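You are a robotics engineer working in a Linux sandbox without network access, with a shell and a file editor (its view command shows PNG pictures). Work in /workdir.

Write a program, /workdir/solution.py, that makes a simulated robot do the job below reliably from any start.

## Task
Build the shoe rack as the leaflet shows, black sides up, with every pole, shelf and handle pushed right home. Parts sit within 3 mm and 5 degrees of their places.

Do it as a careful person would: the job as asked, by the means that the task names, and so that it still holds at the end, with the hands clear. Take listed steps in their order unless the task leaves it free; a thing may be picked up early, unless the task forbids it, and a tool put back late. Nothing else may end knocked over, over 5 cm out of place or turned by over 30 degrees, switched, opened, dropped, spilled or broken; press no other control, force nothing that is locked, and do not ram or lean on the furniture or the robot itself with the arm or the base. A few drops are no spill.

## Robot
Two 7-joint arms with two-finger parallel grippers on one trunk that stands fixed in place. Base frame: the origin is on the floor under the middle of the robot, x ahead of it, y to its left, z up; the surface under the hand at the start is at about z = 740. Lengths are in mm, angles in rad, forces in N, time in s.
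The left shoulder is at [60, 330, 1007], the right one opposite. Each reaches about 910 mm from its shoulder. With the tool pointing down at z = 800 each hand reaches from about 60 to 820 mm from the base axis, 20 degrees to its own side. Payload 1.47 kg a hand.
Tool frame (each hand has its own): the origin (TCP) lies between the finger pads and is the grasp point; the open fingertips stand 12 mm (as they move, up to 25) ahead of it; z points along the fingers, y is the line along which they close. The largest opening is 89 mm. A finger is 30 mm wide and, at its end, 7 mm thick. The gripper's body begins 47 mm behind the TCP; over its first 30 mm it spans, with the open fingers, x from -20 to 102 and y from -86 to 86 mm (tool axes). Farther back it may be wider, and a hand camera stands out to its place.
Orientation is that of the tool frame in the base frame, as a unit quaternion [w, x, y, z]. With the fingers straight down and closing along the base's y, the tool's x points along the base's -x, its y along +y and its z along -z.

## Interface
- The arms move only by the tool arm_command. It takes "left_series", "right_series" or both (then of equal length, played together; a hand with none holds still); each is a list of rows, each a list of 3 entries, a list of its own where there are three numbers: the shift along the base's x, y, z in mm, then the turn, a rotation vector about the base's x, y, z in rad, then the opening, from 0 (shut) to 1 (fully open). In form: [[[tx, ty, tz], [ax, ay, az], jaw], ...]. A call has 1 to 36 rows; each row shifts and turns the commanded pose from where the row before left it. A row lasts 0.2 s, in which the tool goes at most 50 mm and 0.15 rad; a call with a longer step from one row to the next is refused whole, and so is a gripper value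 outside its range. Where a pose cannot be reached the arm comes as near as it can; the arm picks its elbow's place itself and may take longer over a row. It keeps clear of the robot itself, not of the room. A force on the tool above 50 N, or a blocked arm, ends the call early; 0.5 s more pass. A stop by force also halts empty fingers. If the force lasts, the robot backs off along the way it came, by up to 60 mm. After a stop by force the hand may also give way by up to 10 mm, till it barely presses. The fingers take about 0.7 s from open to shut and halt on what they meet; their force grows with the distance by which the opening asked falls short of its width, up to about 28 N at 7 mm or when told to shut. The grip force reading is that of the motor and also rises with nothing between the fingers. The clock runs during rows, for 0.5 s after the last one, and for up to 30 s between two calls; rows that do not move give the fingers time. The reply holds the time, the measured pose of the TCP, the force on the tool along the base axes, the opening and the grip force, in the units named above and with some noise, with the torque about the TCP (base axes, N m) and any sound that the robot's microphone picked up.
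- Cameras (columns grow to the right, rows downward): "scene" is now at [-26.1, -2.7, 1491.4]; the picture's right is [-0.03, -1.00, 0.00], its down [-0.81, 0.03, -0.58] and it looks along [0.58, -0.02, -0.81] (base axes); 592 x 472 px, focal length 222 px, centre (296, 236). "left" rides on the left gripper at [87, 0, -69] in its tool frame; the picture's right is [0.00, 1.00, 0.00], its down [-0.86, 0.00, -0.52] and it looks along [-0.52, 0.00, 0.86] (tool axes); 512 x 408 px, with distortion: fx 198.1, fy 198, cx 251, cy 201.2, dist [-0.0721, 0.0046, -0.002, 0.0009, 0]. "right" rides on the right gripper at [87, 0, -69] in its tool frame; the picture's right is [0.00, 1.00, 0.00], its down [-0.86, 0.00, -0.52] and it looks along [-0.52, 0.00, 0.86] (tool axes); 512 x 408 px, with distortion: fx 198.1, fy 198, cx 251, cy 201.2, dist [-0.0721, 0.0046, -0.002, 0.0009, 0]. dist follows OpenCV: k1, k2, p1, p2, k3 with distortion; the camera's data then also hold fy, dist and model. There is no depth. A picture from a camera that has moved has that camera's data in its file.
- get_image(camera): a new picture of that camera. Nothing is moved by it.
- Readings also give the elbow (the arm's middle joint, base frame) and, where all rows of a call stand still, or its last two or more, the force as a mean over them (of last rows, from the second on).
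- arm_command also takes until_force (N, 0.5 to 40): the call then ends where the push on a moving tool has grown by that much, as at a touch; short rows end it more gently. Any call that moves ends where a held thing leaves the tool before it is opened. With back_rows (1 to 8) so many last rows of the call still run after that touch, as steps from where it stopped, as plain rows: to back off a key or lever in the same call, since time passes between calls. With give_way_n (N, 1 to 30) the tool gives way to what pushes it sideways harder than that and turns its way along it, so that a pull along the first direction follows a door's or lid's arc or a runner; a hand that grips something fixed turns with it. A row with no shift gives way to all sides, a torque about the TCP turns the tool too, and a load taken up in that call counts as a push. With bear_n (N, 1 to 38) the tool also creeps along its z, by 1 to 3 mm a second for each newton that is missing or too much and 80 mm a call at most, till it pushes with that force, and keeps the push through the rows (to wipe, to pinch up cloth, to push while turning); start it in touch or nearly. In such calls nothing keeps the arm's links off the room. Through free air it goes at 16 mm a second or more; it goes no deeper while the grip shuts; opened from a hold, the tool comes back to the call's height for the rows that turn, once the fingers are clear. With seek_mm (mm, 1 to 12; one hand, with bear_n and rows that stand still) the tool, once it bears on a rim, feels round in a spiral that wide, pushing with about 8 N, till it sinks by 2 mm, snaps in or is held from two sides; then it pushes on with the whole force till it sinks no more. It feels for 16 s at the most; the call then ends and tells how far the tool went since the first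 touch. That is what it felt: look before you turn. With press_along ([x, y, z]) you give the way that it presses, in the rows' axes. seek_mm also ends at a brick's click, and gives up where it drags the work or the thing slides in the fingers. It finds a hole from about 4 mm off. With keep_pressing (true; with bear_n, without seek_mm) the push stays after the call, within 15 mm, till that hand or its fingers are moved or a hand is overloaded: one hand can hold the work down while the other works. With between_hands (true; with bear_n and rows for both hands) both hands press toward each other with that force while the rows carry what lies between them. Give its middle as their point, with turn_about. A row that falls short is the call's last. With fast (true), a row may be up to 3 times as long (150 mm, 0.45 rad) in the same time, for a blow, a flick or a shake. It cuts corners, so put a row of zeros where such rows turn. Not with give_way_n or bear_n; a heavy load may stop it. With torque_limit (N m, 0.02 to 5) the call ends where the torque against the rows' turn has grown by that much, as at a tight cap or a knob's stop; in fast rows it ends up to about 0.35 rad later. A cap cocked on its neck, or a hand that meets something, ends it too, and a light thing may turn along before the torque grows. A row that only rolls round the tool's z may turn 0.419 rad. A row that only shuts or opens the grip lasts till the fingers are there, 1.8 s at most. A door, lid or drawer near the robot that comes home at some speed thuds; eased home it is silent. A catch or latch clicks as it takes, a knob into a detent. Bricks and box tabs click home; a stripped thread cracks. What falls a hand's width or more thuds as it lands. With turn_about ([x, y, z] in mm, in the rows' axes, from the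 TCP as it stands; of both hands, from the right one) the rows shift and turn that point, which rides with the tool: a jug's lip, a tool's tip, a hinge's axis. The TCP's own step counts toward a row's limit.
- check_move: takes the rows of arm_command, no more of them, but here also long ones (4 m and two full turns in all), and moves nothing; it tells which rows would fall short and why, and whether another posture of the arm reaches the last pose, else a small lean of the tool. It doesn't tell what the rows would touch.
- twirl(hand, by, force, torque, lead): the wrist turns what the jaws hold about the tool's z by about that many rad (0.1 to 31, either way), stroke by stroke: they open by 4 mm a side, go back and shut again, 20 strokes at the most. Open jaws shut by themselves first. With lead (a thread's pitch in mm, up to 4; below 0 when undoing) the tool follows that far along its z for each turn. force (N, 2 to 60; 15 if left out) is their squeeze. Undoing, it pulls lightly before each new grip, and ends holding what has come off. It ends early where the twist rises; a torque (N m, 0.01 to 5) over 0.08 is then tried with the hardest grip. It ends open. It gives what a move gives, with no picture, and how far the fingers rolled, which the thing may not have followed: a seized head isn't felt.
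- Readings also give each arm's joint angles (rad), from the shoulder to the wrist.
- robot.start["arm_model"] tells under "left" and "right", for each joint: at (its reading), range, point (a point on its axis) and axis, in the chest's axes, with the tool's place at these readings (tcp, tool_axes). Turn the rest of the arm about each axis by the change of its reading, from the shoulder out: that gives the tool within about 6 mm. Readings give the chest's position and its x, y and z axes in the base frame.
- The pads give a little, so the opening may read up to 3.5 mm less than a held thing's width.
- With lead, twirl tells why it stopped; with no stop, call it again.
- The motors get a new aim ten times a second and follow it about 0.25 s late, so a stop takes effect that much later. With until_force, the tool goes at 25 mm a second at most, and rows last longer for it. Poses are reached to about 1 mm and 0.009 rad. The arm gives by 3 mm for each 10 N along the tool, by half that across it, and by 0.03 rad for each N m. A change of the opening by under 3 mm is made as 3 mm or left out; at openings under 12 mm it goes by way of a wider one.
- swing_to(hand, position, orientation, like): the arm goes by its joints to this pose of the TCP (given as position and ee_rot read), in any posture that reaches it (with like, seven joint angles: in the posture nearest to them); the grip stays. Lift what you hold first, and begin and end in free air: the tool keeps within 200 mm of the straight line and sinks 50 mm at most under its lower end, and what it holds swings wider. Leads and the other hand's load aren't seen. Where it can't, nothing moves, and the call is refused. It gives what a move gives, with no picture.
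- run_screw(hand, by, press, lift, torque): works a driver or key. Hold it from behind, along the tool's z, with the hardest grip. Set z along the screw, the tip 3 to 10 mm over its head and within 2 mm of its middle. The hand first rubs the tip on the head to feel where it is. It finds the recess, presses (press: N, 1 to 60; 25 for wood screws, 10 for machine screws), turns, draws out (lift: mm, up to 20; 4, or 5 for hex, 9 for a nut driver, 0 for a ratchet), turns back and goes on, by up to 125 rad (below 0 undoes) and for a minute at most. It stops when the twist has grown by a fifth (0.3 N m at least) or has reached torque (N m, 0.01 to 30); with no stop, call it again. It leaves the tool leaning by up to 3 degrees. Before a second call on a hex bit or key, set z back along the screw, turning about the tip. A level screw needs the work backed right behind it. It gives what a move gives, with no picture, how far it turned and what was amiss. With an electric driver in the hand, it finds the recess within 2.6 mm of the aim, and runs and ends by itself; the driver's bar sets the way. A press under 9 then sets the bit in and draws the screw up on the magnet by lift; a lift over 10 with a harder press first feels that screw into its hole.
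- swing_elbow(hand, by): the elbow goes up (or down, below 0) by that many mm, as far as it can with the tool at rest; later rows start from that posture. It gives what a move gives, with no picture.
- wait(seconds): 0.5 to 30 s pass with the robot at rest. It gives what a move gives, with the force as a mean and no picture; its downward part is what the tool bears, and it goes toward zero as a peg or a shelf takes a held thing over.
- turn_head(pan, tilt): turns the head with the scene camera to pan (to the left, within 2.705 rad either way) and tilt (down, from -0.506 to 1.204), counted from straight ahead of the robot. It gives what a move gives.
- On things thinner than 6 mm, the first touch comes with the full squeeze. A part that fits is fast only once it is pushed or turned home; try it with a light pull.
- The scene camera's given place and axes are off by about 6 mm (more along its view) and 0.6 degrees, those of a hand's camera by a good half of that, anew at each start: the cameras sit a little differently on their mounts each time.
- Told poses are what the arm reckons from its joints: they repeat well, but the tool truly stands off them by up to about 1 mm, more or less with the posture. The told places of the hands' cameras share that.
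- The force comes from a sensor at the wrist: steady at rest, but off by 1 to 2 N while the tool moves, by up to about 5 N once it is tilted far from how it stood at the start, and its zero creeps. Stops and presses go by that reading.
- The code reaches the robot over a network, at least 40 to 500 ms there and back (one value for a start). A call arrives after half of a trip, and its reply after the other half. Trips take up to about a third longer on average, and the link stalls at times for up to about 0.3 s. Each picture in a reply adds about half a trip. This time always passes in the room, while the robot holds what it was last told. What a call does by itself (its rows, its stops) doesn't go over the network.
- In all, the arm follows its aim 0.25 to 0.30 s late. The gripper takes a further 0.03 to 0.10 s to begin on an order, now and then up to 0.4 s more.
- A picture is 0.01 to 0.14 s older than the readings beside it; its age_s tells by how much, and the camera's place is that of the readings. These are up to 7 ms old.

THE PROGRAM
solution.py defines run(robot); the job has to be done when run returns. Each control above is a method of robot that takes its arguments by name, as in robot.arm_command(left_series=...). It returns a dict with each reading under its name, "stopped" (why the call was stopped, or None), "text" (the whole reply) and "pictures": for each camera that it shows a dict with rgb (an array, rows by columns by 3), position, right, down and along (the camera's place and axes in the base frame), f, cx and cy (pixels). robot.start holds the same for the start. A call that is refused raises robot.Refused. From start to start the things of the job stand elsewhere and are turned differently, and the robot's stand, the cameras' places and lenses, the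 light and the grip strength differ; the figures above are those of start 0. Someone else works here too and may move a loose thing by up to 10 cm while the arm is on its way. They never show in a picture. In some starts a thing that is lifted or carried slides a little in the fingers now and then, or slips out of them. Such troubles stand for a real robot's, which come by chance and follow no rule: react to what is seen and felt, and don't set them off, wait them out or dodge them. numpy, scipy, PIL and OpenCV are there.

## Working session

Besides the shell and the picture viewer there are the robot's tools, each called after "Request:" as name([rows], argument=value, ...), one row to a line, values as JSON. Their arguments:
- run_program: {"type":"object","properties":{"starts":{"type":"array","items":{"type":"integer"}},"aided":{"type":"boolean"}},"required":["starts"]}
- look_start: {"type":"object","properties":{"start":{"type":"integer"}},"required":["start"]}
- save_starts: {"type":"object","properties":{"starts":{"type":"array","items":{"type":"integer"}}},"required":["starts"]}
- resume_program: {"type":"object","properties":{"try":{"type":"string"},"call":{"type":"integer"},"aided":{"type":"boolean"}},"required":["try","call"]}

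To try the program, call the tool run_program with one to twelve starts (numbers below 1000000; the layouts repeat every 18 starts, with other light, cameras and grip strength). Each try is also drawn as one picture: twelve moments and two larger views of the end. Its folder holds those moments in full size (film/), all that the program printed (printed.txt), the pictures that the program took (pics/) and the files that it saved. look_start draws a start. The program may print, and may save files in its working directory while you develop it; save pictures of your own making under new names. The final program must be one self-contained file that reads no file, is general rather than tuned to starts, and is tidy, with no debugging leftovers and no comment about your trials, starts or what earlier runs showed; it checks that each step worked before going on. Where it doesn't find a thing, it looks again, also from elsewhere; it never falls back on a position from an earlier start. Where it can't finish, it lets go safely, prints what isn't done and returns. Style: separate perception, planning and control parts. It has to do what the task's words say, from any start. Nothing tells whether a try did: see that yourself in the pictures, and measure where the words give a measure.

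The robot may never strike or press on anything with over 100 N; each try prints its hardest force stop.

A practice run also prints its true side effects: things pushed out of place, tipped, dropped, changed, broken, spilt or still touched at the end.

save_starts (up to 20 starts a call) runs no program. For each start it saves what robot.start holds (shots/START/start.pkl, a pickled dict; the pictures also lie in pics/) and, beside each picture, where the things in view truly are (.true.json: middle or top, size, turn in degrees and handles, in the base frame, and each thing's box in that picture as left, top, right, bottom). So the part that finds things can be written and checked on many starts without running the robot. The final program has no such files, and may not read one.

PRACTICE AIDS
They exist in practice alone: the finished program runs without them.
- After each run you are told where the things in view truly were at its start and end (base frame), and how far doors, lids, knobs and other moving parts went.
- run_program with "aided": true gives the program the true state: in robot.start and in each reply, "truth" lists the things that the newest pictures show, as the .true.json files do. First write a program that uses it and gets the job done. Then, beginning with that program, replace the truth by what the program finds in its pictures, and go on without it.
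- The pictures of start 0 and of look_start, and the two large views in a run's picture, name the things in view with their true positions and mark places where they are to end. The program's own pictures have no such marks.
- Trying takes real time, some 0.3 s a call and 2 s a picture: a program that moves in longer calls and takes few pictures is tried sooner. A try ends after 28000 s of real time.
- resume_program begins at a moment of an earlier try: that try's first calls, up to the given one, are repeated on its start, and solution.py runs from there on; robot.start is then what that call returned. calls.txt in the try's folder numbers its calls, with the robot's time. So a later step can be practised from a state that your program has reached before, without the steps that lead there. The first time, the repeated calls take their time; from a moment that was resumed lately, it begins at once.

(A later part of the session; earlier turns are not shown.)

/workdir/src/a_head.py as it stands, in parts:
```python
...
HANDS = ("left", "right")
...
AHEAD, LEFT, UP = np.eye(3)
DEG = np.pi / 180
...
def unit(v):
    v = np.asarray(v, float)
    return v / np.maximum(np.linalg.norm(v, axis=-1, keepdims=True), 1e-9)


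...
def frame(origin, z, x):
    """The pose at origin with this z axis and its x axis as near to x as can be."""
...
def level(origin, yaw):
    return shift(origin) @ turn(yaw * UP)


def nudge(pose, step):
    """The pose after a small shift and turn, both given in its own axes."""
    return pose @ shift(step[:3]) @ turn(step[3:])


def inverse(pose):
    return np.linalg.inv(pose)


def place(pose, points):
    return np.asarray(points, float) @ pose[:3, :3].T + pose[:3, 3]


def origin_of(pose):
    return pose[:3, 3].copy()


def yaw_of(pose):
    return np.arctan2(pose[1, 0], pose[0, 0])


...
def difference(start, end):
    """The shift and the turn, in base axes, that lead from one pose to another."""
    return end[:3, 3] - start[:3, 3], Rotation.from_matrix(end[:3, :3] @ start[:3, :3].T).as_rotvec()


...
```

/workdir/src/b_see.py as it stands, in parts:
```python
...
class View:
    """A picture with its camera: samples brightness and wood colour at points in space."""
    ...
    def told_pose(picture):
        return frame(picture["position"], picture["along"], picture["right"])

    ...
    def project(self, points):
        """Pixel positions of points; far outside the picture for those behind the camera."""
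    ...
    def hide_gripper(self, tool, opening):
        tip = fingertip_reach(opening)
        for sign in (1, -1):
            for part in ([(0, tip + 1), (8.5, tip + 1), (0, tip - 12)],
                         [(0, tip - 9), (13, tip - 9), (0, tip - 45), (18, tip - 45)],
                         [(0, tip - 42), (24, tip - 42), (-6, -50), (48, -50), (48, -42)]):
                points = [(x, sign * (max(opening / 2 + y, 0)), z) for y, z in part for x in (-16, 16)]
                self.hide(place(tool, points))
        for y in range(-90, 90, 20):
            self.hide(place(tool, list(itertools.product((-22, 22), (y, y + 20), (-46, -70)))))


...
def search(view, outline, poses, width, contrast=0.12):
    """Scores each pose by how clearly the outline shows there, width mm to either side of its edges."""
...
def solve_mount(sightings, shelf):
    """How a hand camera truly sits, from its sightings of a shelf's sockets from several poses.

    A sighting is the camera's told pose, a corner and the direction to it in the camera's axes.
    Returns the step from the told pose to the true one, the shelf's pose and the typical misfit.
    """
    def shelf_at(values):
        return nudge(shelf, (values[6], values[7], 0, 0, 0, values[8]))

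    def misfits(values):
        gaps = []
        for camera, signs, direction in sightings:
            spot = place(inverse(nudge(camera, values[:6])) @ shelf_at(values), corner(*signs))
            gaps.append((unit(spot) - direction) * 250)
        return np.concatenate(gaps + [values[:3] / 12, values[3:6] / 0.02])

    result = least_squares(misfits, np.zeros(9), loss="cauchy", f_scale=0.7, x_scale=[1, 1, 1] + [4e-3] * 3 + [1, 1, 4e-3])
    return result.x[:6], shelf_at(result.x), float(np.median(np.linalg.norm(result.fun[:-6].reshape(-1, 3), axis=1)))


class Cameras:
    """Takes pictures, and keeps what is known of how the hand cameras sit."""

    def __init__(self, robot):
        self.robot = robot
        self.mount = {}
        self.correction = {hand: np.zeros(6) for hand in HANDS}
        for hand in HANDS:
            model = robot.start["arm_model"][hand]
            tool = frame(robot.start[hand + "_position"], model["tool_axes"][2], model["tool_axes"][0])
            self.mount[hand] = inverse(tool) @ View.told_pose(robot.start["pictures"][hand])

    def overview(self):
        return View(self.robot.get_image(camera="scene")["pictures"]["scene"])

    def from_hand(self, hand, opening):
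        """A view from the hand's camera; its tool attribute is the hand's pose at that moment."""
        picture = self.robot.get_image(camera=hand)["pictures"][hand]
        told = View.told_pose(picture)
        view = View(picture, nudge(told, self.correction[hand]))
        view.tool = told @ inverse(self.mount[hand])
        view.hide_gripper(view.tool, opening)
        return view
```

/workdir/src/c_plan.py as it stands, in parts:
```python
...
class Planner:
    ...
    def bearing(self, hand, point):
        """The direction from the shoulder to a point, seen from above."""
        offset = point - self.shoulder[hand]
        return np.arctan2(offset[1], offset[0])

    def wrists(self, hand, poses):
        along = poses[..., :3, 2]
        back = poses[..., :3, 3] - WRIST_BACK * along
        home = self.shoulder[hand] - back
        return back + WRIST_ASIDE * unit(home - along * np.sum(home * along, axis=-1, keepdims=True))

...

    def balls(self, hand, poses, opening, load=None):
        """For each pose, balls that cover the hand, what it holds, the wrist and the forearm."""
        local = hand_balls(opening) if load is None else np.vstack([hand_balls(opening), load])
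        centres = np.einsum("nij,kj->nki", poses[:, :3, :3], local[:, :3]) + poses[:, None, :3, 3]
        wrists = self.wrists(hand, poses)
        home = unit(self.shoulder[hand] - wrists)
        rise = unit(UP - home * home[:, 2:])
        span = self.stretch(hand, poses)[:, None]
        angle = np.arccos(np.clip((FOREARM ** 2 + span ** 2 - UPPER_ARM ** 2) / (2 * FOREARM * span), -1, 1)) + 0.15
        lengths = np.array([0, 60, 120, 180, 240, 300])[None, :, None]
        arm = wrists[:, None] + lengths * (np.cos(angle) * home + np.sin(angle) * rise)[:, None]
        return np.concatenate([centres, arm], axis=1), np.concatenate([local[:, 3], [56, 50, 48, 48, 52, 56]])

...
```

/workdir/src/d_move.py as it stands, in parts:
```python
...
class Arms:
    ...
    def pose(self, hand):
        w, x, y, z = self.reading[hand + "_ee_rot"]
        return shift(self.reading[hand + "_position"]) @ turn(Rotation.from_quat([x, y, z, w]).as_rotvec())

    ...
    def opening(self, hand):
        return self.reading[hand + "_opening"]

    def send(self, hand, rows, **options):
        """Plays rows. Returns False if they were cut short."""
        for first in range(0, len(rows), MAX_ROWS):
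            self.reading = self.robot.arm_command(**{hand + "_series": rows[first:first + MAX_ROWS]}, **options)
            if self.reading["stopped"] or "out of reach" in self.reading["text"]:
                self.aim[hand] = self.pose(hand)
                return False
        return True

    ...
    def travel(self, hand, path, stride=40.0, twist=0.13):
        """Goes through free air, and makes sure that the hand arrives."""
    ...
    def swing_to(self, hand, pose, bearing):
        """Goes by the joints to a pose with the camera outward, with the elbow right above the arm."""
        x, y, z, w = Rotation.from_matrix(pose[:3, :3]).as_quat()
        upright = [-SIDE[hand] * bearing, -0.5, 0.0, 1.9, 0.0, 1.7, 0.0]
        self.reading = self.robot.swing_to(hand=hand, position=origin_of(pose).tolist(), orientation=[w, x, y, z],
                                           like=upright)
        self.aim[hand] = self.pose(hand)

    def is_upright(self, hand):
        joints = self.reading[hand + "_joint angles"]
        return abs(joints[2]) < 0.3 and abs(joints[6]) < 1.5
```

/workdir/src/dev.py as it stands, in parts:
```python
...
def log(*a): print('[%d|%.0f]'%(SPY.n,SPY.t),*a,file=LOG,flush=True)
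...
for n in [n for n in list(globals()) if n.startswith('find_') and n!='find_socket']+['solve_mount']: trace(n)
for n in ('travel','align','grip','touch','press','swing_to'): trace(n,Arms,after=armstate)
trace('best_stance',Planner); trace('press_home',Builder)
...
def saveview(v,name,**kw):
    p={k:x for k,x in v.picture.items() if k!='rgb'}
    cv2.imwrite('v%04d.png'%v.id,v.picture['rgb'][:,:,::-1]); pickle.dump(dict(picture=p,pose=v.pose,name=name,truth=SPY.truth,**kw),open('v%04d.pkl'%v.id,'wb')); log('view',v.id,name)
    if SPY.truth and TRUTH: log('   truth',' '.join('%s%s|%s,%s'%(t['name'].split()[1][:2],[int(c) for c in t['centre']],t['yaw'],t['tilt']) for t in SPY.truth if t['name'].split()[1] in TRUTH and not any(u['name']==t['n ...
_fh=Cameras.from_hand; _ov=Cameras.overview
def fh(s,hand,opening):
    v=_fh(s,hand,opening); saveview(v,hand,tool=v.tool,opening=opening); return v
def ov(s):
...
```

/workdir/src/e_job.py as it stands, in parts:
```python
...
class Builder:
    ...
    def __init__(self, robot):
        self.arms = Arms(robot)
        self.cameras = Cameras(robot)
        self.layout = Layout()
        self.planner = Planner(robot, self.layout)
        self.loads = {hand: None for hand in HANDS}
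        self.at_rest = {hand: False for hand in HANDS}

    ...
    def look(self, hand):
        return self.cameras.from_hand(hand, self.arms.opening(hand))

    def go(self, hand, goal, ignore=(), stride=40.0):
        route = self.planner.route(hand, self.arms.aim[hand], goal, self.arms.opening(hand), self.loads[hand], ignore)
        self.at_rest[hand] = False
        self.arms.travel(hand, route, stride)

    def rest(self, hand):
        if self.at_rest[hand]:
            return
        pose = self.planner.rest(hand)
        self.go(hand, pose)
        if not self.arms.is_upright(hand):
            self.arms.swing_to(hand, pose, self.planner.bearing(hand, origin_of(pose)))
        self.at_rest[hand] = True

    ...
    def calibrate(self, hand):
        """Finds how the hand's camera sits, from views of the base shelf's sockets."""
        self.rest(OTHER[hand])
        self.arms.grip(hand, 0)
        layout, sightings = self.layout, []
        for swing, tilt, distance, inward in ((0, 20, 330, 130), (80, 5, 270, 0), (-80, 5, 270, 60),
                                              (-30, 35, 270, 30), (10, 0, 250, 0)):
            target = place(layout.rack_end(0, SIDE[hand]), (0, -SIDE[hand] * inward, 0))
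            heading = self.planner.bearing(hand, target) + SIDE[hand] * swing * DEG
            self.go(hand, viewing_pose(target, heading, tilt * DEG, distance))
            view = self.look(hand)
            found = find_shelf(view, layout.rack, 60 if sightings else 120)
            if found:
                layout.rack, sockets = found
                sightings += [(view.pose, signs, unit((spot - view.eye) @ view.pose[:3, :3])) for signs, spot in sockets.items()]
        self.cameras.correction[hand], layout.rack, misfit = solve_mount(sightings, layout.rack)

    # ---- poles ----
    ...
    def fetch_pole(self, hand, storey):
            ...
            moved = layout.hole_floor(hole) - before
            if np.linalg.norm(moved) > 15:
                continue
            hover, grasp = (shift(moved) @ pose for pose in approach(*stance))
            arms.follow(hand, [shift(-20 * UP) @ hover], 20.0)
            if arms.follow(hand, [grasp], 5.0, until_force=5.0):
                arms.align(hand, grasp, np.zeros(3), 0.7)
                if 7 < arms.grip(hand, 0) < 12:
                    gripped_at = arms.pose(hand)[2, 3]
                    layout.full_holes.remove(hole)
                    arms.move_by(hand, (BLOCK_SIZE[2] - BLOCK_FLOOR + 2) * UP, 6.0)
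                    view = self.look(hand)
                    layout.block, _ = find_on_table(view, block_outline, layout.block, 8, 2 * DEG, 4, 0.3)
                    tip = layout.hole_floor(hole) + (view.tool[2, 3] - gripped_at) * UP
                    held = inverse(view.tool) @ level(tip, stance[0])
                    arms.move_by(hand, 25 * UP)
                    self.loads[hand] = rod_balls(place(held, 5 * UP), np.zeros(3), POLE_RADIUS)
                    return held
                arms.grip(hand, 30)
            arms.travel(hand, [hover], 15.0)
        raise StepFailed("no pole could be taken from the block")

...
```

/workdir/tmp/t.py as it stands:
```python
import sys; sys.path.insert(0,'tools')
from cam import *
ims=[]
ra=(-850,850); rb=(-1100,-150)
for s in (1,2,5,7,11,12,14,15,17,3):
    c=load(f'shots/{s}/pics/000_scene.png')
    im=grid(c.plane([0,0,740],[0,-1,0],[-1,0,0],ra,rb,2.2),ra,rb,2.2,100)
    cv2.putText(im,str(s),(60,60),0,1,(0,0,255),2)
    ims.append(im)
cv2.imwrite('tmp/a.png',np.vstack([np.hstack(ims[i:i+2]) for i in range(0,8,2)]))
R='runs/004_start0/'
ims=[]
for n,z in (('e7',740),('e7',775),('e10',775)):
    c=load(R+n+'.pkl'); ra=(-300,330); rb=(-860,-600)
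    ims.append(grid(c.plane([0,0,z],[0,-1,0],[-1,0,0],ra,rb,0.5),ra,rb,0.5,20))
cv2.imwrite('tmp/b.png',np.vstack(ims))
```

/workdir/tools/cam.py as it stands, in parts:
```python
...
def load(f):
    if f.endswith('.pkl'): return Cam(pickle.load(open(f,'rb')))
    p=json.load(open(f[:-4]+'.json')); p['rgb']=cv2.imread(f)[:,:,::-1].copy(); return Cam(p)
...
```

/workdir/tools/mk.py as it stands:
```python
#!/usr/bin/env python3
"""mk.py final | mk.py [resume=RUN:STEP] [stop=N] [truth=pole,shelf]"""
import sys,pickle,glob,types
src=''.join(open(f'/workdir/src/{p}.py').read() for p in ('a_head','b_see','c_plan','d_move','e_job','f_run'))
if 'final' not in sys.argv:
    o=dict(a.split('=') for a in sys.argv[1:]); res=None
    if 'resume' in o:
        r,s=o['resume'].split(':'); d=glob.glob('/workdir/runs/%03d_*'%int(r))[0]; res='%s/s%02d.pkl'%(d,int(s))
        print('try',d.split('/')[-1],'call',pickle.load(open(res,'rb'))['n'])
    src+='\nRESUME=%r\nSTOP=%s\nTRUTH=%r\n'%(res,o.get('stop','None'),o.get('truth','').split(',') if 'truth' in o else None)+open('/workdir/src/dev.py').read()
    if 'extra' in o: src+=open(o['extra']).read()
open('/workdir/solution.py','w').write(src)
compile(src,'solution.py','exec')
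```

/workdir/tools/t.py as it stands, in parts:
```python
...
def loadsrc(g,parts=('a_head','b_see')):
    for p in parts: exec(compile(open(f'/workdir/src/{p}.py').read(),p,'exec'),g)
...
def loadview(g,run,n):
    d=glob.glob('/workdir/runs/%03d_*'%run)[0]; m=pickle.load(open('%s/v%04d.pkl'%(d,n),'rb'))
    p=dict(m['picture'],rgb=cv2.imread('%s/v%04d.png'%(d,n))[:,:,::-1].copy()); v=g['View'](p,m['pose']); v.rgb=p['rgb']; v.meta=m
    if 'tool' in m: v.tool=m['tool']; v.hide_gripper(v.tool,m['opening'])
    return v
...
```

View /workdir/tmp/b.png

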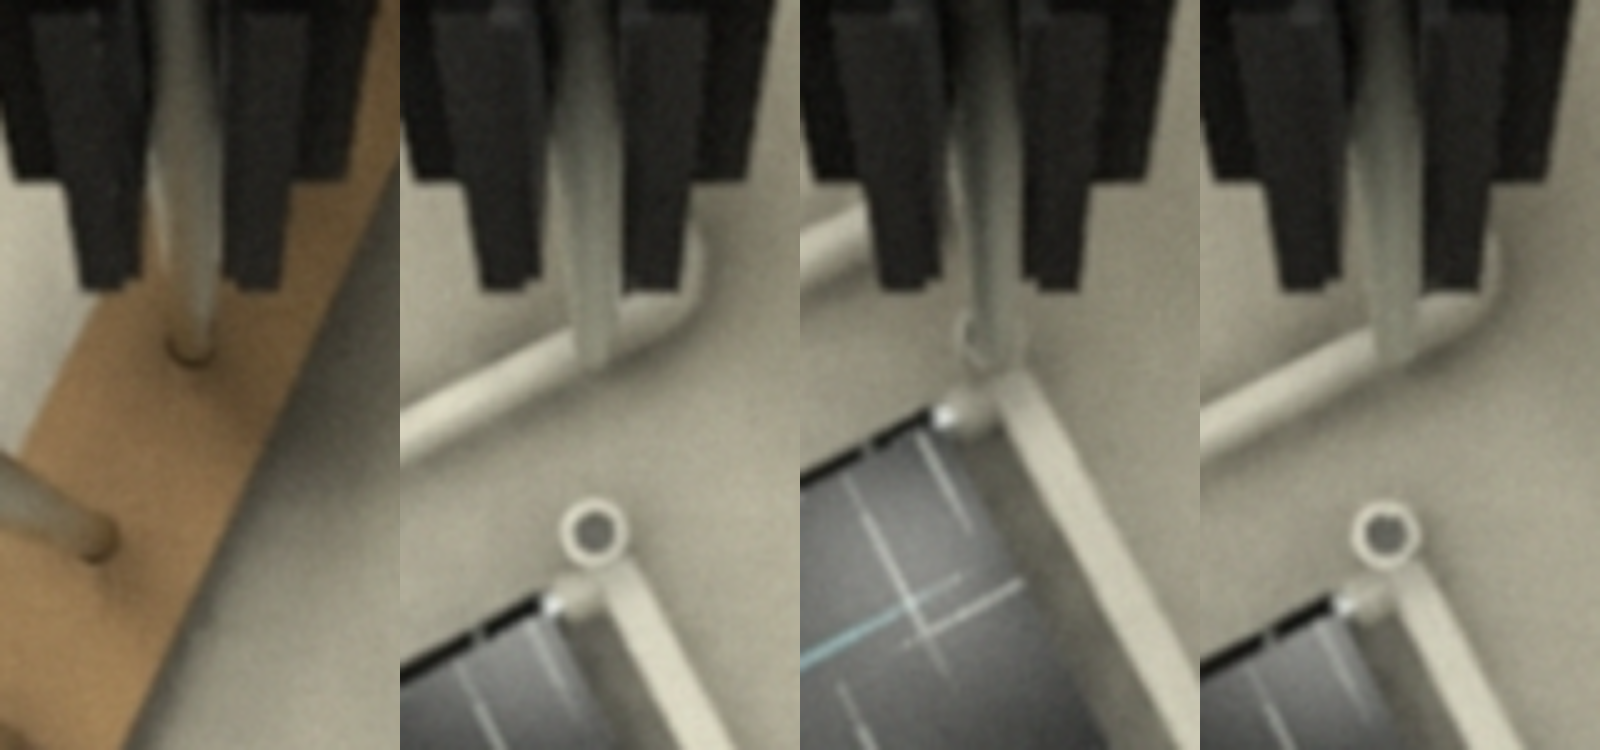

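```bash
cd /workdir; cat > tmp/t6.py <<'E'
import sys; sys.path.insert(0,'/workdir/tools')
from t import *
loadsrc(globals())
np.set_printoptions(precision=4,suppress=True,linewidth=200)
for n in (32,40,43,49,56):
    v=loadview(globals(),12,n); print(n,origin_of(v.tool),v.tool[:3,2],yaw_of(v.tool)/DEG)
v=loadview(globals(),12,40); B=level((686.9,-69.6,740),4.27*DEG); tip=place(B,(0,25,6))+(v.tool[2,3]-879.5)*UP
h=place(inverse(v.tool),tip); print(tip,h, v.project(tip[None]))
v=loadview(globals(),12,49); print(place(v.tool,h), v.project(place(v.tool,h)[None]),v.project(np.array([[363.1,167.5,786]])))
E
python3 tmp/t6.py
```

```text
32 [693.2032 -43.14   953.7557] [ 0.1711 -0.2979 -0.9391] -60.46012068105582
40 [687.2267 -46.7458 913.4461] [ 0.1707 -0.2983 -0.9391] -60.496871213673856
43 [329.5697 186.7699 943.2126] [ 0.3004 -0.1646 -0.9395] -28.42347299709802
49 [371.1081 166.0907 923.8987] [ 0.3008 -0.1644 -0.9394] -28.43300482011944
56 [371.2451 167.4295 923.4528] [ 0.3028 -0.1623 -0.9391] -27.942360079348813
[685.0386 -44.6694 779.9461] [-48.592    1.091  124.3743] [[256.01   210.1887]]
[367.8546 166.4157 790.4047] [[256.0101 210.1887]] [[257.0251 213.1129]]
```

```bash
cd /workdir; cat > tmp/t7.py <<'E'
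import sys,re; sys.path.insert(0,'/workdir/tools')
from t import *
loadsrc(globals())
np.set_printoptions(precision=2,suppress=True,linewidth=200)
NOM=frame((87,0,-69),(-0.5181,0,0.8553),(0,1,0))
for run in (11,12):
    last={}
    for l in open(glob.glob('runs/%03d_*'%run)[0]+'/log.txt'):
        m=re.search(r'^\[(\d+).*(left|right) at <(\S+) (\S+) (\S+) y(\S+) z\((\S+) (\S+) (\S+)\)>',l)
        if m: a=[float(x) for x in m.groups()[2:]]; last[m[2]]=(int(m[1]),a)
        m=re.search(r'view (\d+) (left|right)',l)
        if m and last[m[2]][0]==int(m[1])-1:
            a=last[m[2]][1]; z=unit(a[4:]); h=np.array([np.cos(a[3]*DEG),np.sin(a[3]*DEG),0]); x=h-UP*(h@z)/z[2]; T=frame(a[:3],z,x)
            C=View.told_pose(loadview(globals(),run,int(m[1])).picture if 0 else pickle.load(open(glob.glob('runs/%03d_*'%run)[0]+'/v%04d.pkl'%int(m[1]),'rb'))['picture'])
            d,r=difference(T@NOM,C); print(m[2],m[1],'yaw %6.1f'%a[3],'base',d,r*1e3,'tool',d@T[:3,:3],r@T[:3,:3]*1e3)
E
python3 tmp/t7.py
```

```text
left 7 yaw  -34.8 base [0.95 0.52 0.27] [-0.01 -2.74  0.56] tool [ 0.54 -0.97 -0.1 ] [1.66 2.26 0.  ]
left 9 yaw   57.0 base [1.76 0.48 0.66] [-1.43 -1.35  0.44] tool [ 1.41  1.21 -0.53] [-1.87 -0.47 -0.61]
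left 11 yaw -108.4 base [2.06 0.75 0.8 ] [-2.46 -2.07  1.21] tool [-1.29 -1.71 -0.91] [ 2.84  1.68 -0.97]
left 13 yaw  -56.1 base [1.82 1.17 0.34] [-0.76 -1.73  0.94] tool [ 0.24 -2.16 -0.25] [ 1.37  1.59 -0.2 ]
left 15 yaw  -12.6 base [1.71 0.38 0.26] [ 1.85 -3.4  -0.86] tool [ 1.58 -0.75 -0.26] [2.54 2.91 0.87]
right 19 yaw   28.9 base [ 0.16 -0.26  0.63] [-0.71 -3.74 -0.65] tool [ 0.23  0.31 -0.59] [-2.5   2.93 -0.21]
right 21 yaw  -67.6 base [0.7  0.16 0.55] [-2.28 -1.51  1.91] tool [ 0.16 -0.71 -0.54] [ 0.68  2.68 -1.87]
right 23 yaw  100.4 base [ 0.65 -0.57  0.94] [ 1.67 -0.87  3.61] tool [-0.61  0.54 -0.99] [-0.87  1.48 -3.69]
right 25 yaw   46.7 base [ 0.55 -0.01  0.41] [-0.65 -1.06  1.12] tool [ 0.54  0.4  -0.13] [-0.36  0.25 -1.61]
right 27 yaw    2.9 base [0.53 0.34 0.73] [-0.92 -2.21  0.74] tool [ 0.55 -0.31 -0.73] [-1.03  2.16 -0.74]
left 32 yaw  -60.8 base [1.85 0.81 0.66] [-2.25 -1.24  1.16] tool [ 0.41 -2.01 -0.54] [ 0.38  2.56 -1.12]
left 39 yaw  -28.6 base [1.6  0.61 0.56] [-0.61 -1.28  0.13] tool [ 1.24 -1.3  -0.14] [ 0.11  1.42 -0.12]
left 41 yaw  -28.6 base [1.6  0.11 0.26] [-0.11 -0.93 -0.44] tool [ 1.36 -0.86  0.22] [0.18 0.88 0.52]
left 43 yaw  -28.6 base [1.3  0.58 0.71] [-2.15 -1.4  -0.45] tool [ 1.05 -1.14 -0.37] [-1.3   2.26 -0.01]
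left 45 yaw  -28.6 base [1.5  0.58 0.31] [-1.7  -1.57 -0.83] tool [ 1.08 -1.23  0.07] [-0.98  2.2   0.5 ]
left 32 yaw  -60.4 base [1.73 0.67 0.41] [ 0.28 -0.53 -0.11] tool [ 0.4  -1.84 -0.29] [0.52 0.02 0.31]
left 43 yaw  -28.4 base [1.29 0.52 0.26] [-1.73 -2.83  0.95] tool [ 0.92 -1.07  0.05] [ 0.16  3.32 -0.94]
left 49 yaw  -28.4 base [1.49 0.62 0.66] [-1.53 -3.23  0.91] tool [ 1.18 -1.25 -0.28] [ 0.49  3.57 -0.79]
left 53 yaw  -28.0 base [1.73 0.61 0.27] [-1.21 -1.39  0.13] tool [ 1.26 -1.35  0.17] [-0.35  1.79 -0.26]
left 56 yaw  -27.9 base [1.13 0.65 0.54] [-0.44 -4.32  1.27] tool [ 0.83 -1.1  -0.28] [ 1.97  4.02 -0.63]
left 60 yaw  -28.5 base [1.3  0.69 0.62] [-1.44 -2.58 -0.28] tool [ 0.97 -1.23 -0.29] [-0.13  2.95  0.24]
left 65 yaw  -28.5 base [1.5  0.46 0.5 ] [-1.14 -0.79  0.21] tool [ 1.2  -1.12 -0.09] [-0.52  1.24 -0.42]
left 69 yaw  -28.0 base [ 1.23  0.71 -0.11] [-1.04 -2.16  1.36] tool [ 0.67 -1.2   0.37] [ 0.56  2.39 -1.25]
left 72 yaw  -28.0 base [1.43 0.51 0.69] [-1.07 -1.71  0.66] tool [ 1.2  -1.12 -0.29] [ 0.1   2.01 -0.67]
```

```bash
cd /workdir; python3 - <<'E'
s=open('src/b_see.py').read()
a=s.index('class Cameras:')
s=s[:a]+'''class Cameras:
    """Takes pictures. A hand camera's pose is the hand's pose with the camera's mount on it."""

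    def __init__(self, robot, tools):
        self.robot = robot
        self.mount = {hand: inverse(tools[hand]) @ View.told_pose(robot.start["pictures"][hand]) for hand in HANDS}

    def overview(self):
        return View(self.robot.get_image(camera="scene")["pictures"]["scene"])

    def from_hand(self, hand, tool, opening):
        view = View(self.robot.get_image(camera=hand)["pictures"][hand], tool @ self.mount[hand])
        view.hide_gripper(tool, opening)
        return view

'''
s=s.replace('''            for part in ([(0, tip + 1), (8.5, tip + 1), (0, tip - 12)],
                         [(0, tip - 9), (13, tip - 9), (0, tip - 45), (18, tip - 45)],
                         [(0, tip - 42), (24, tip - 42), (-6, -50), (48, -50), (48, -42)]):
                points = [(x, sign * (max(opening / 2 + y, 0)), z) for y, z in part for x in (-16, 16)]
''','''            for half_width, part in ((15.5, [(0, tip), (8, tip), (0, tip - 45), (8, tip - 45)]),
                                     (9, [(0, tip - 14), (14, tip - 14), (0, tip - 45), (18, tip - 45)]),
                                     (13, [(0, tip - 42), (22, tip - 42), (-5, -50), (48, -50), (48, -43)])):
                points = [(x, sign * max(opening / 2 + y, 0), z) for y, z in part for x in (-half_width, half_width)]
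''')
s=s.replace('''    A sighting is the camera's told pose, a corner and the direction to it in the camera's axes.
    Returns the step from the told pose to the true one''','''    A sighting is the camera's assumed pose, a corner and the direction to it in the camera's axes.
    Returns the step from the assumed pose to the true one''')
open('src/b_see.py','w').write(s)
s=open('src/e_job.py').read()
s=s.replace("self.cameras = Cameras(robot)","self.cameras = Cameras(robot, self.arms.aim)")
s=s.replace("from_hand(hand, self.arms.opening(hand))","from_hand(hand, self.arms.pose(hand), self.arms.opening(hand))")
s=s.replace("        self.cameras.correction[hand], layout.rack, misfit = solve_mount(sightings, layout.rack)\n","        step, layout.rack, misfit = solve_mount(sightings, layout.rack)\n        self.cameras.mount[hand] = nudge(self.cameras.mount[hand], step)\n")
s=s.replace("view.tool[2, 3]","arms.pose(hand)[2, 3]").replace("inverse(view.tool)","inverse(arms.pose(hand))")
s=s.replace('''        self.arms.travel(hand, route, stride)
''','''        self.arms.travel(hand, route, stride)
        if self.planner.elbow_droop(hand, goal, self.arms.elbow(hand)) > 15:
            self.arms.raise_elbow(hand)
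''')
s=s.replace('''        pose = self.planner.rest(hand)
        self.go(hand, pose)
        if not self.arms.is_upright(hand):
            self.arms.swing_to(hand, pose, self.planner.bearing(hand, origin_of(pose)))
''','''        self.go(hand, self.planner.rest(hand))
''')
s=s.replace("            break\n","            break\n")
open('src/e_job.py','w').write(s)
s=open('src/d_move.py').read()
a=s.index('    def is_upright')
s=s[:a]+'''    def raise_elbow(self, hand):
        self.reading = self.robot.swing_elbow(hand=hand, by=250)

'''
s=s.replace('''    def send(self''','''    def elbow(self, hand):
        return np.array(self.reading[hand + "_elbow"], float)

    def send(self''')
open('src/d_move.py','w').write(s)
s=open('src/c_plan.py').read()
s=s.replace('''    def balls(self''','''    def elbow_droop(self, hand, pose, elbow):
        """How far the elbow is under the highest place that it can have with the hand at this pose."""
        line = unit(self.wrists(hand, pose) - self.shoulder[hand])
        arm = elbow - self.shoulder[hand]
        bulge = arm - line * (arm @ line)
        return np.linalg.norm(bulge) * np.hypot(line[0], line[1]) - bulge[2]

    def balls(self''')
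open('src/c_plan.py','w').write(s)
s=open('src/dev.py').read()
s=s.replace("def fh(s,hand,opening):\n    v=_fh(s,hand,opening); saveview(v,hand,tool=v.tool,opening=opening); return v","def fh(s,hand,tool,opening):\n    v=_fh(s,hand,tool,opening); saveview(v,hand,tool=tool,opening=opening); return v").replace("'press','swing_to')","'press','swing_to','raise_elbow')")
open('src/dev.py','w').write(s)
E
tools/mk.py truth=pole,shelf
```

```text
(no output)
```

Request:
run_program(starts=[0], aided=true)

```text
start 0: the program ran to its end; ended at 129 s after 90 calls; force stops 0; side effects: none; picture: runs/013_start0/film.png
truly, at the start (base frame, mm): cloth shelf middle [461.0, -37.0, 763.0], turned -90.0 degrees; cloth shelf middle [470.0, 460.0, 763.0], turned 1.0 degrees; cloth shelf middle [473.0, -503.0, 763.0], turned -1.0 degrees; steel pole middle [667.0, 102.0, 825.0], turned -86.0 degrees; steel pole middle [674.0, 52.0, 825.0], turned -86.0 degrees; steel pole middle [675.0, 5.0, 825.0], turned -86.0 degrees; steel pole middle [679.0, -46.0, 825.0], turned -86.0 degrees; sleeved panel middle [525.0, 258.0, 812.0], turned -88.0 degrees; sleeved panel middle [470.0, -299.0, 812.0], turned -90.0 degrees; steel pole middle [683.0, -96.0, 825.0], turned -86.0 degrees; steel pole middle [689.0, -144.0, 825.0], turned -86.0 degrees; steel pole middle [694.0, -197.0, 825.0], turned -86.0 degrees; steel pole middle [698.0, -245.0, 825.0], turned -86.0 degrees; sleeved panel middle [524.0, 308.0, 812.0], turned -88.0 degrees; sleeved panel middle [470.0, -349.0, 812.0], turned -90.0 degrees; rack handle middle [279.0, 130.0, 748.0], turned -1.0 degrees
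truly, at the end (base frame, mm): cloth shelf middle [460.0, -35.0, 763.0], turned -90.0 degrees; cloth shelf middle [470.0, 460.0, 763.0], turned 1.0 degrees; cloth shelf middle [473.0, -503.0, 763.0], turned -1.0 degrees; steel pole middle [667.0, 102.0, 825.0], turned -86.0 degrees; steel pole middle [674.0, 52.0, 825.0], turned -86.0 degrees; steel pole middle [675.0, 5.0, 825.0], turned -86.0 degrees; steel pole middle [359.0, 168.0, 849.0], turned -53.0 degrees; sleeved panel middle [525.0, 258.0, 812.0], turned -88.0 degrees; sleeved panel middle [470.0, -299.0, 812.0], turned -90.0 degrees; steel pole middle [683.0, -96.0, 825.0], turned -86.0 degrees; steel pole middle [689.0, -144.0, 825.0], turned -86.0 degrees; steel pole middle [694.0, -197.0, 825.0], turned -86.0 degrees; steel pole middle [698.0, -245.0, 825.0], turned -86.0 degrees; sleeved panel middle [524.0, 308.0, 812.0], turned -88.0 degrees; sleeved panel middle [470.0, -349.0, 812.0], turned -90.0 degrees; rack handle middle [279.0, 130.0, 748.0], turned -1.0 degrees
step 4 rear left pole on shelf 1 call 90 StepFailed('no pole could be taken from the block')
calls 90 clock 128.8 cpu 5
```

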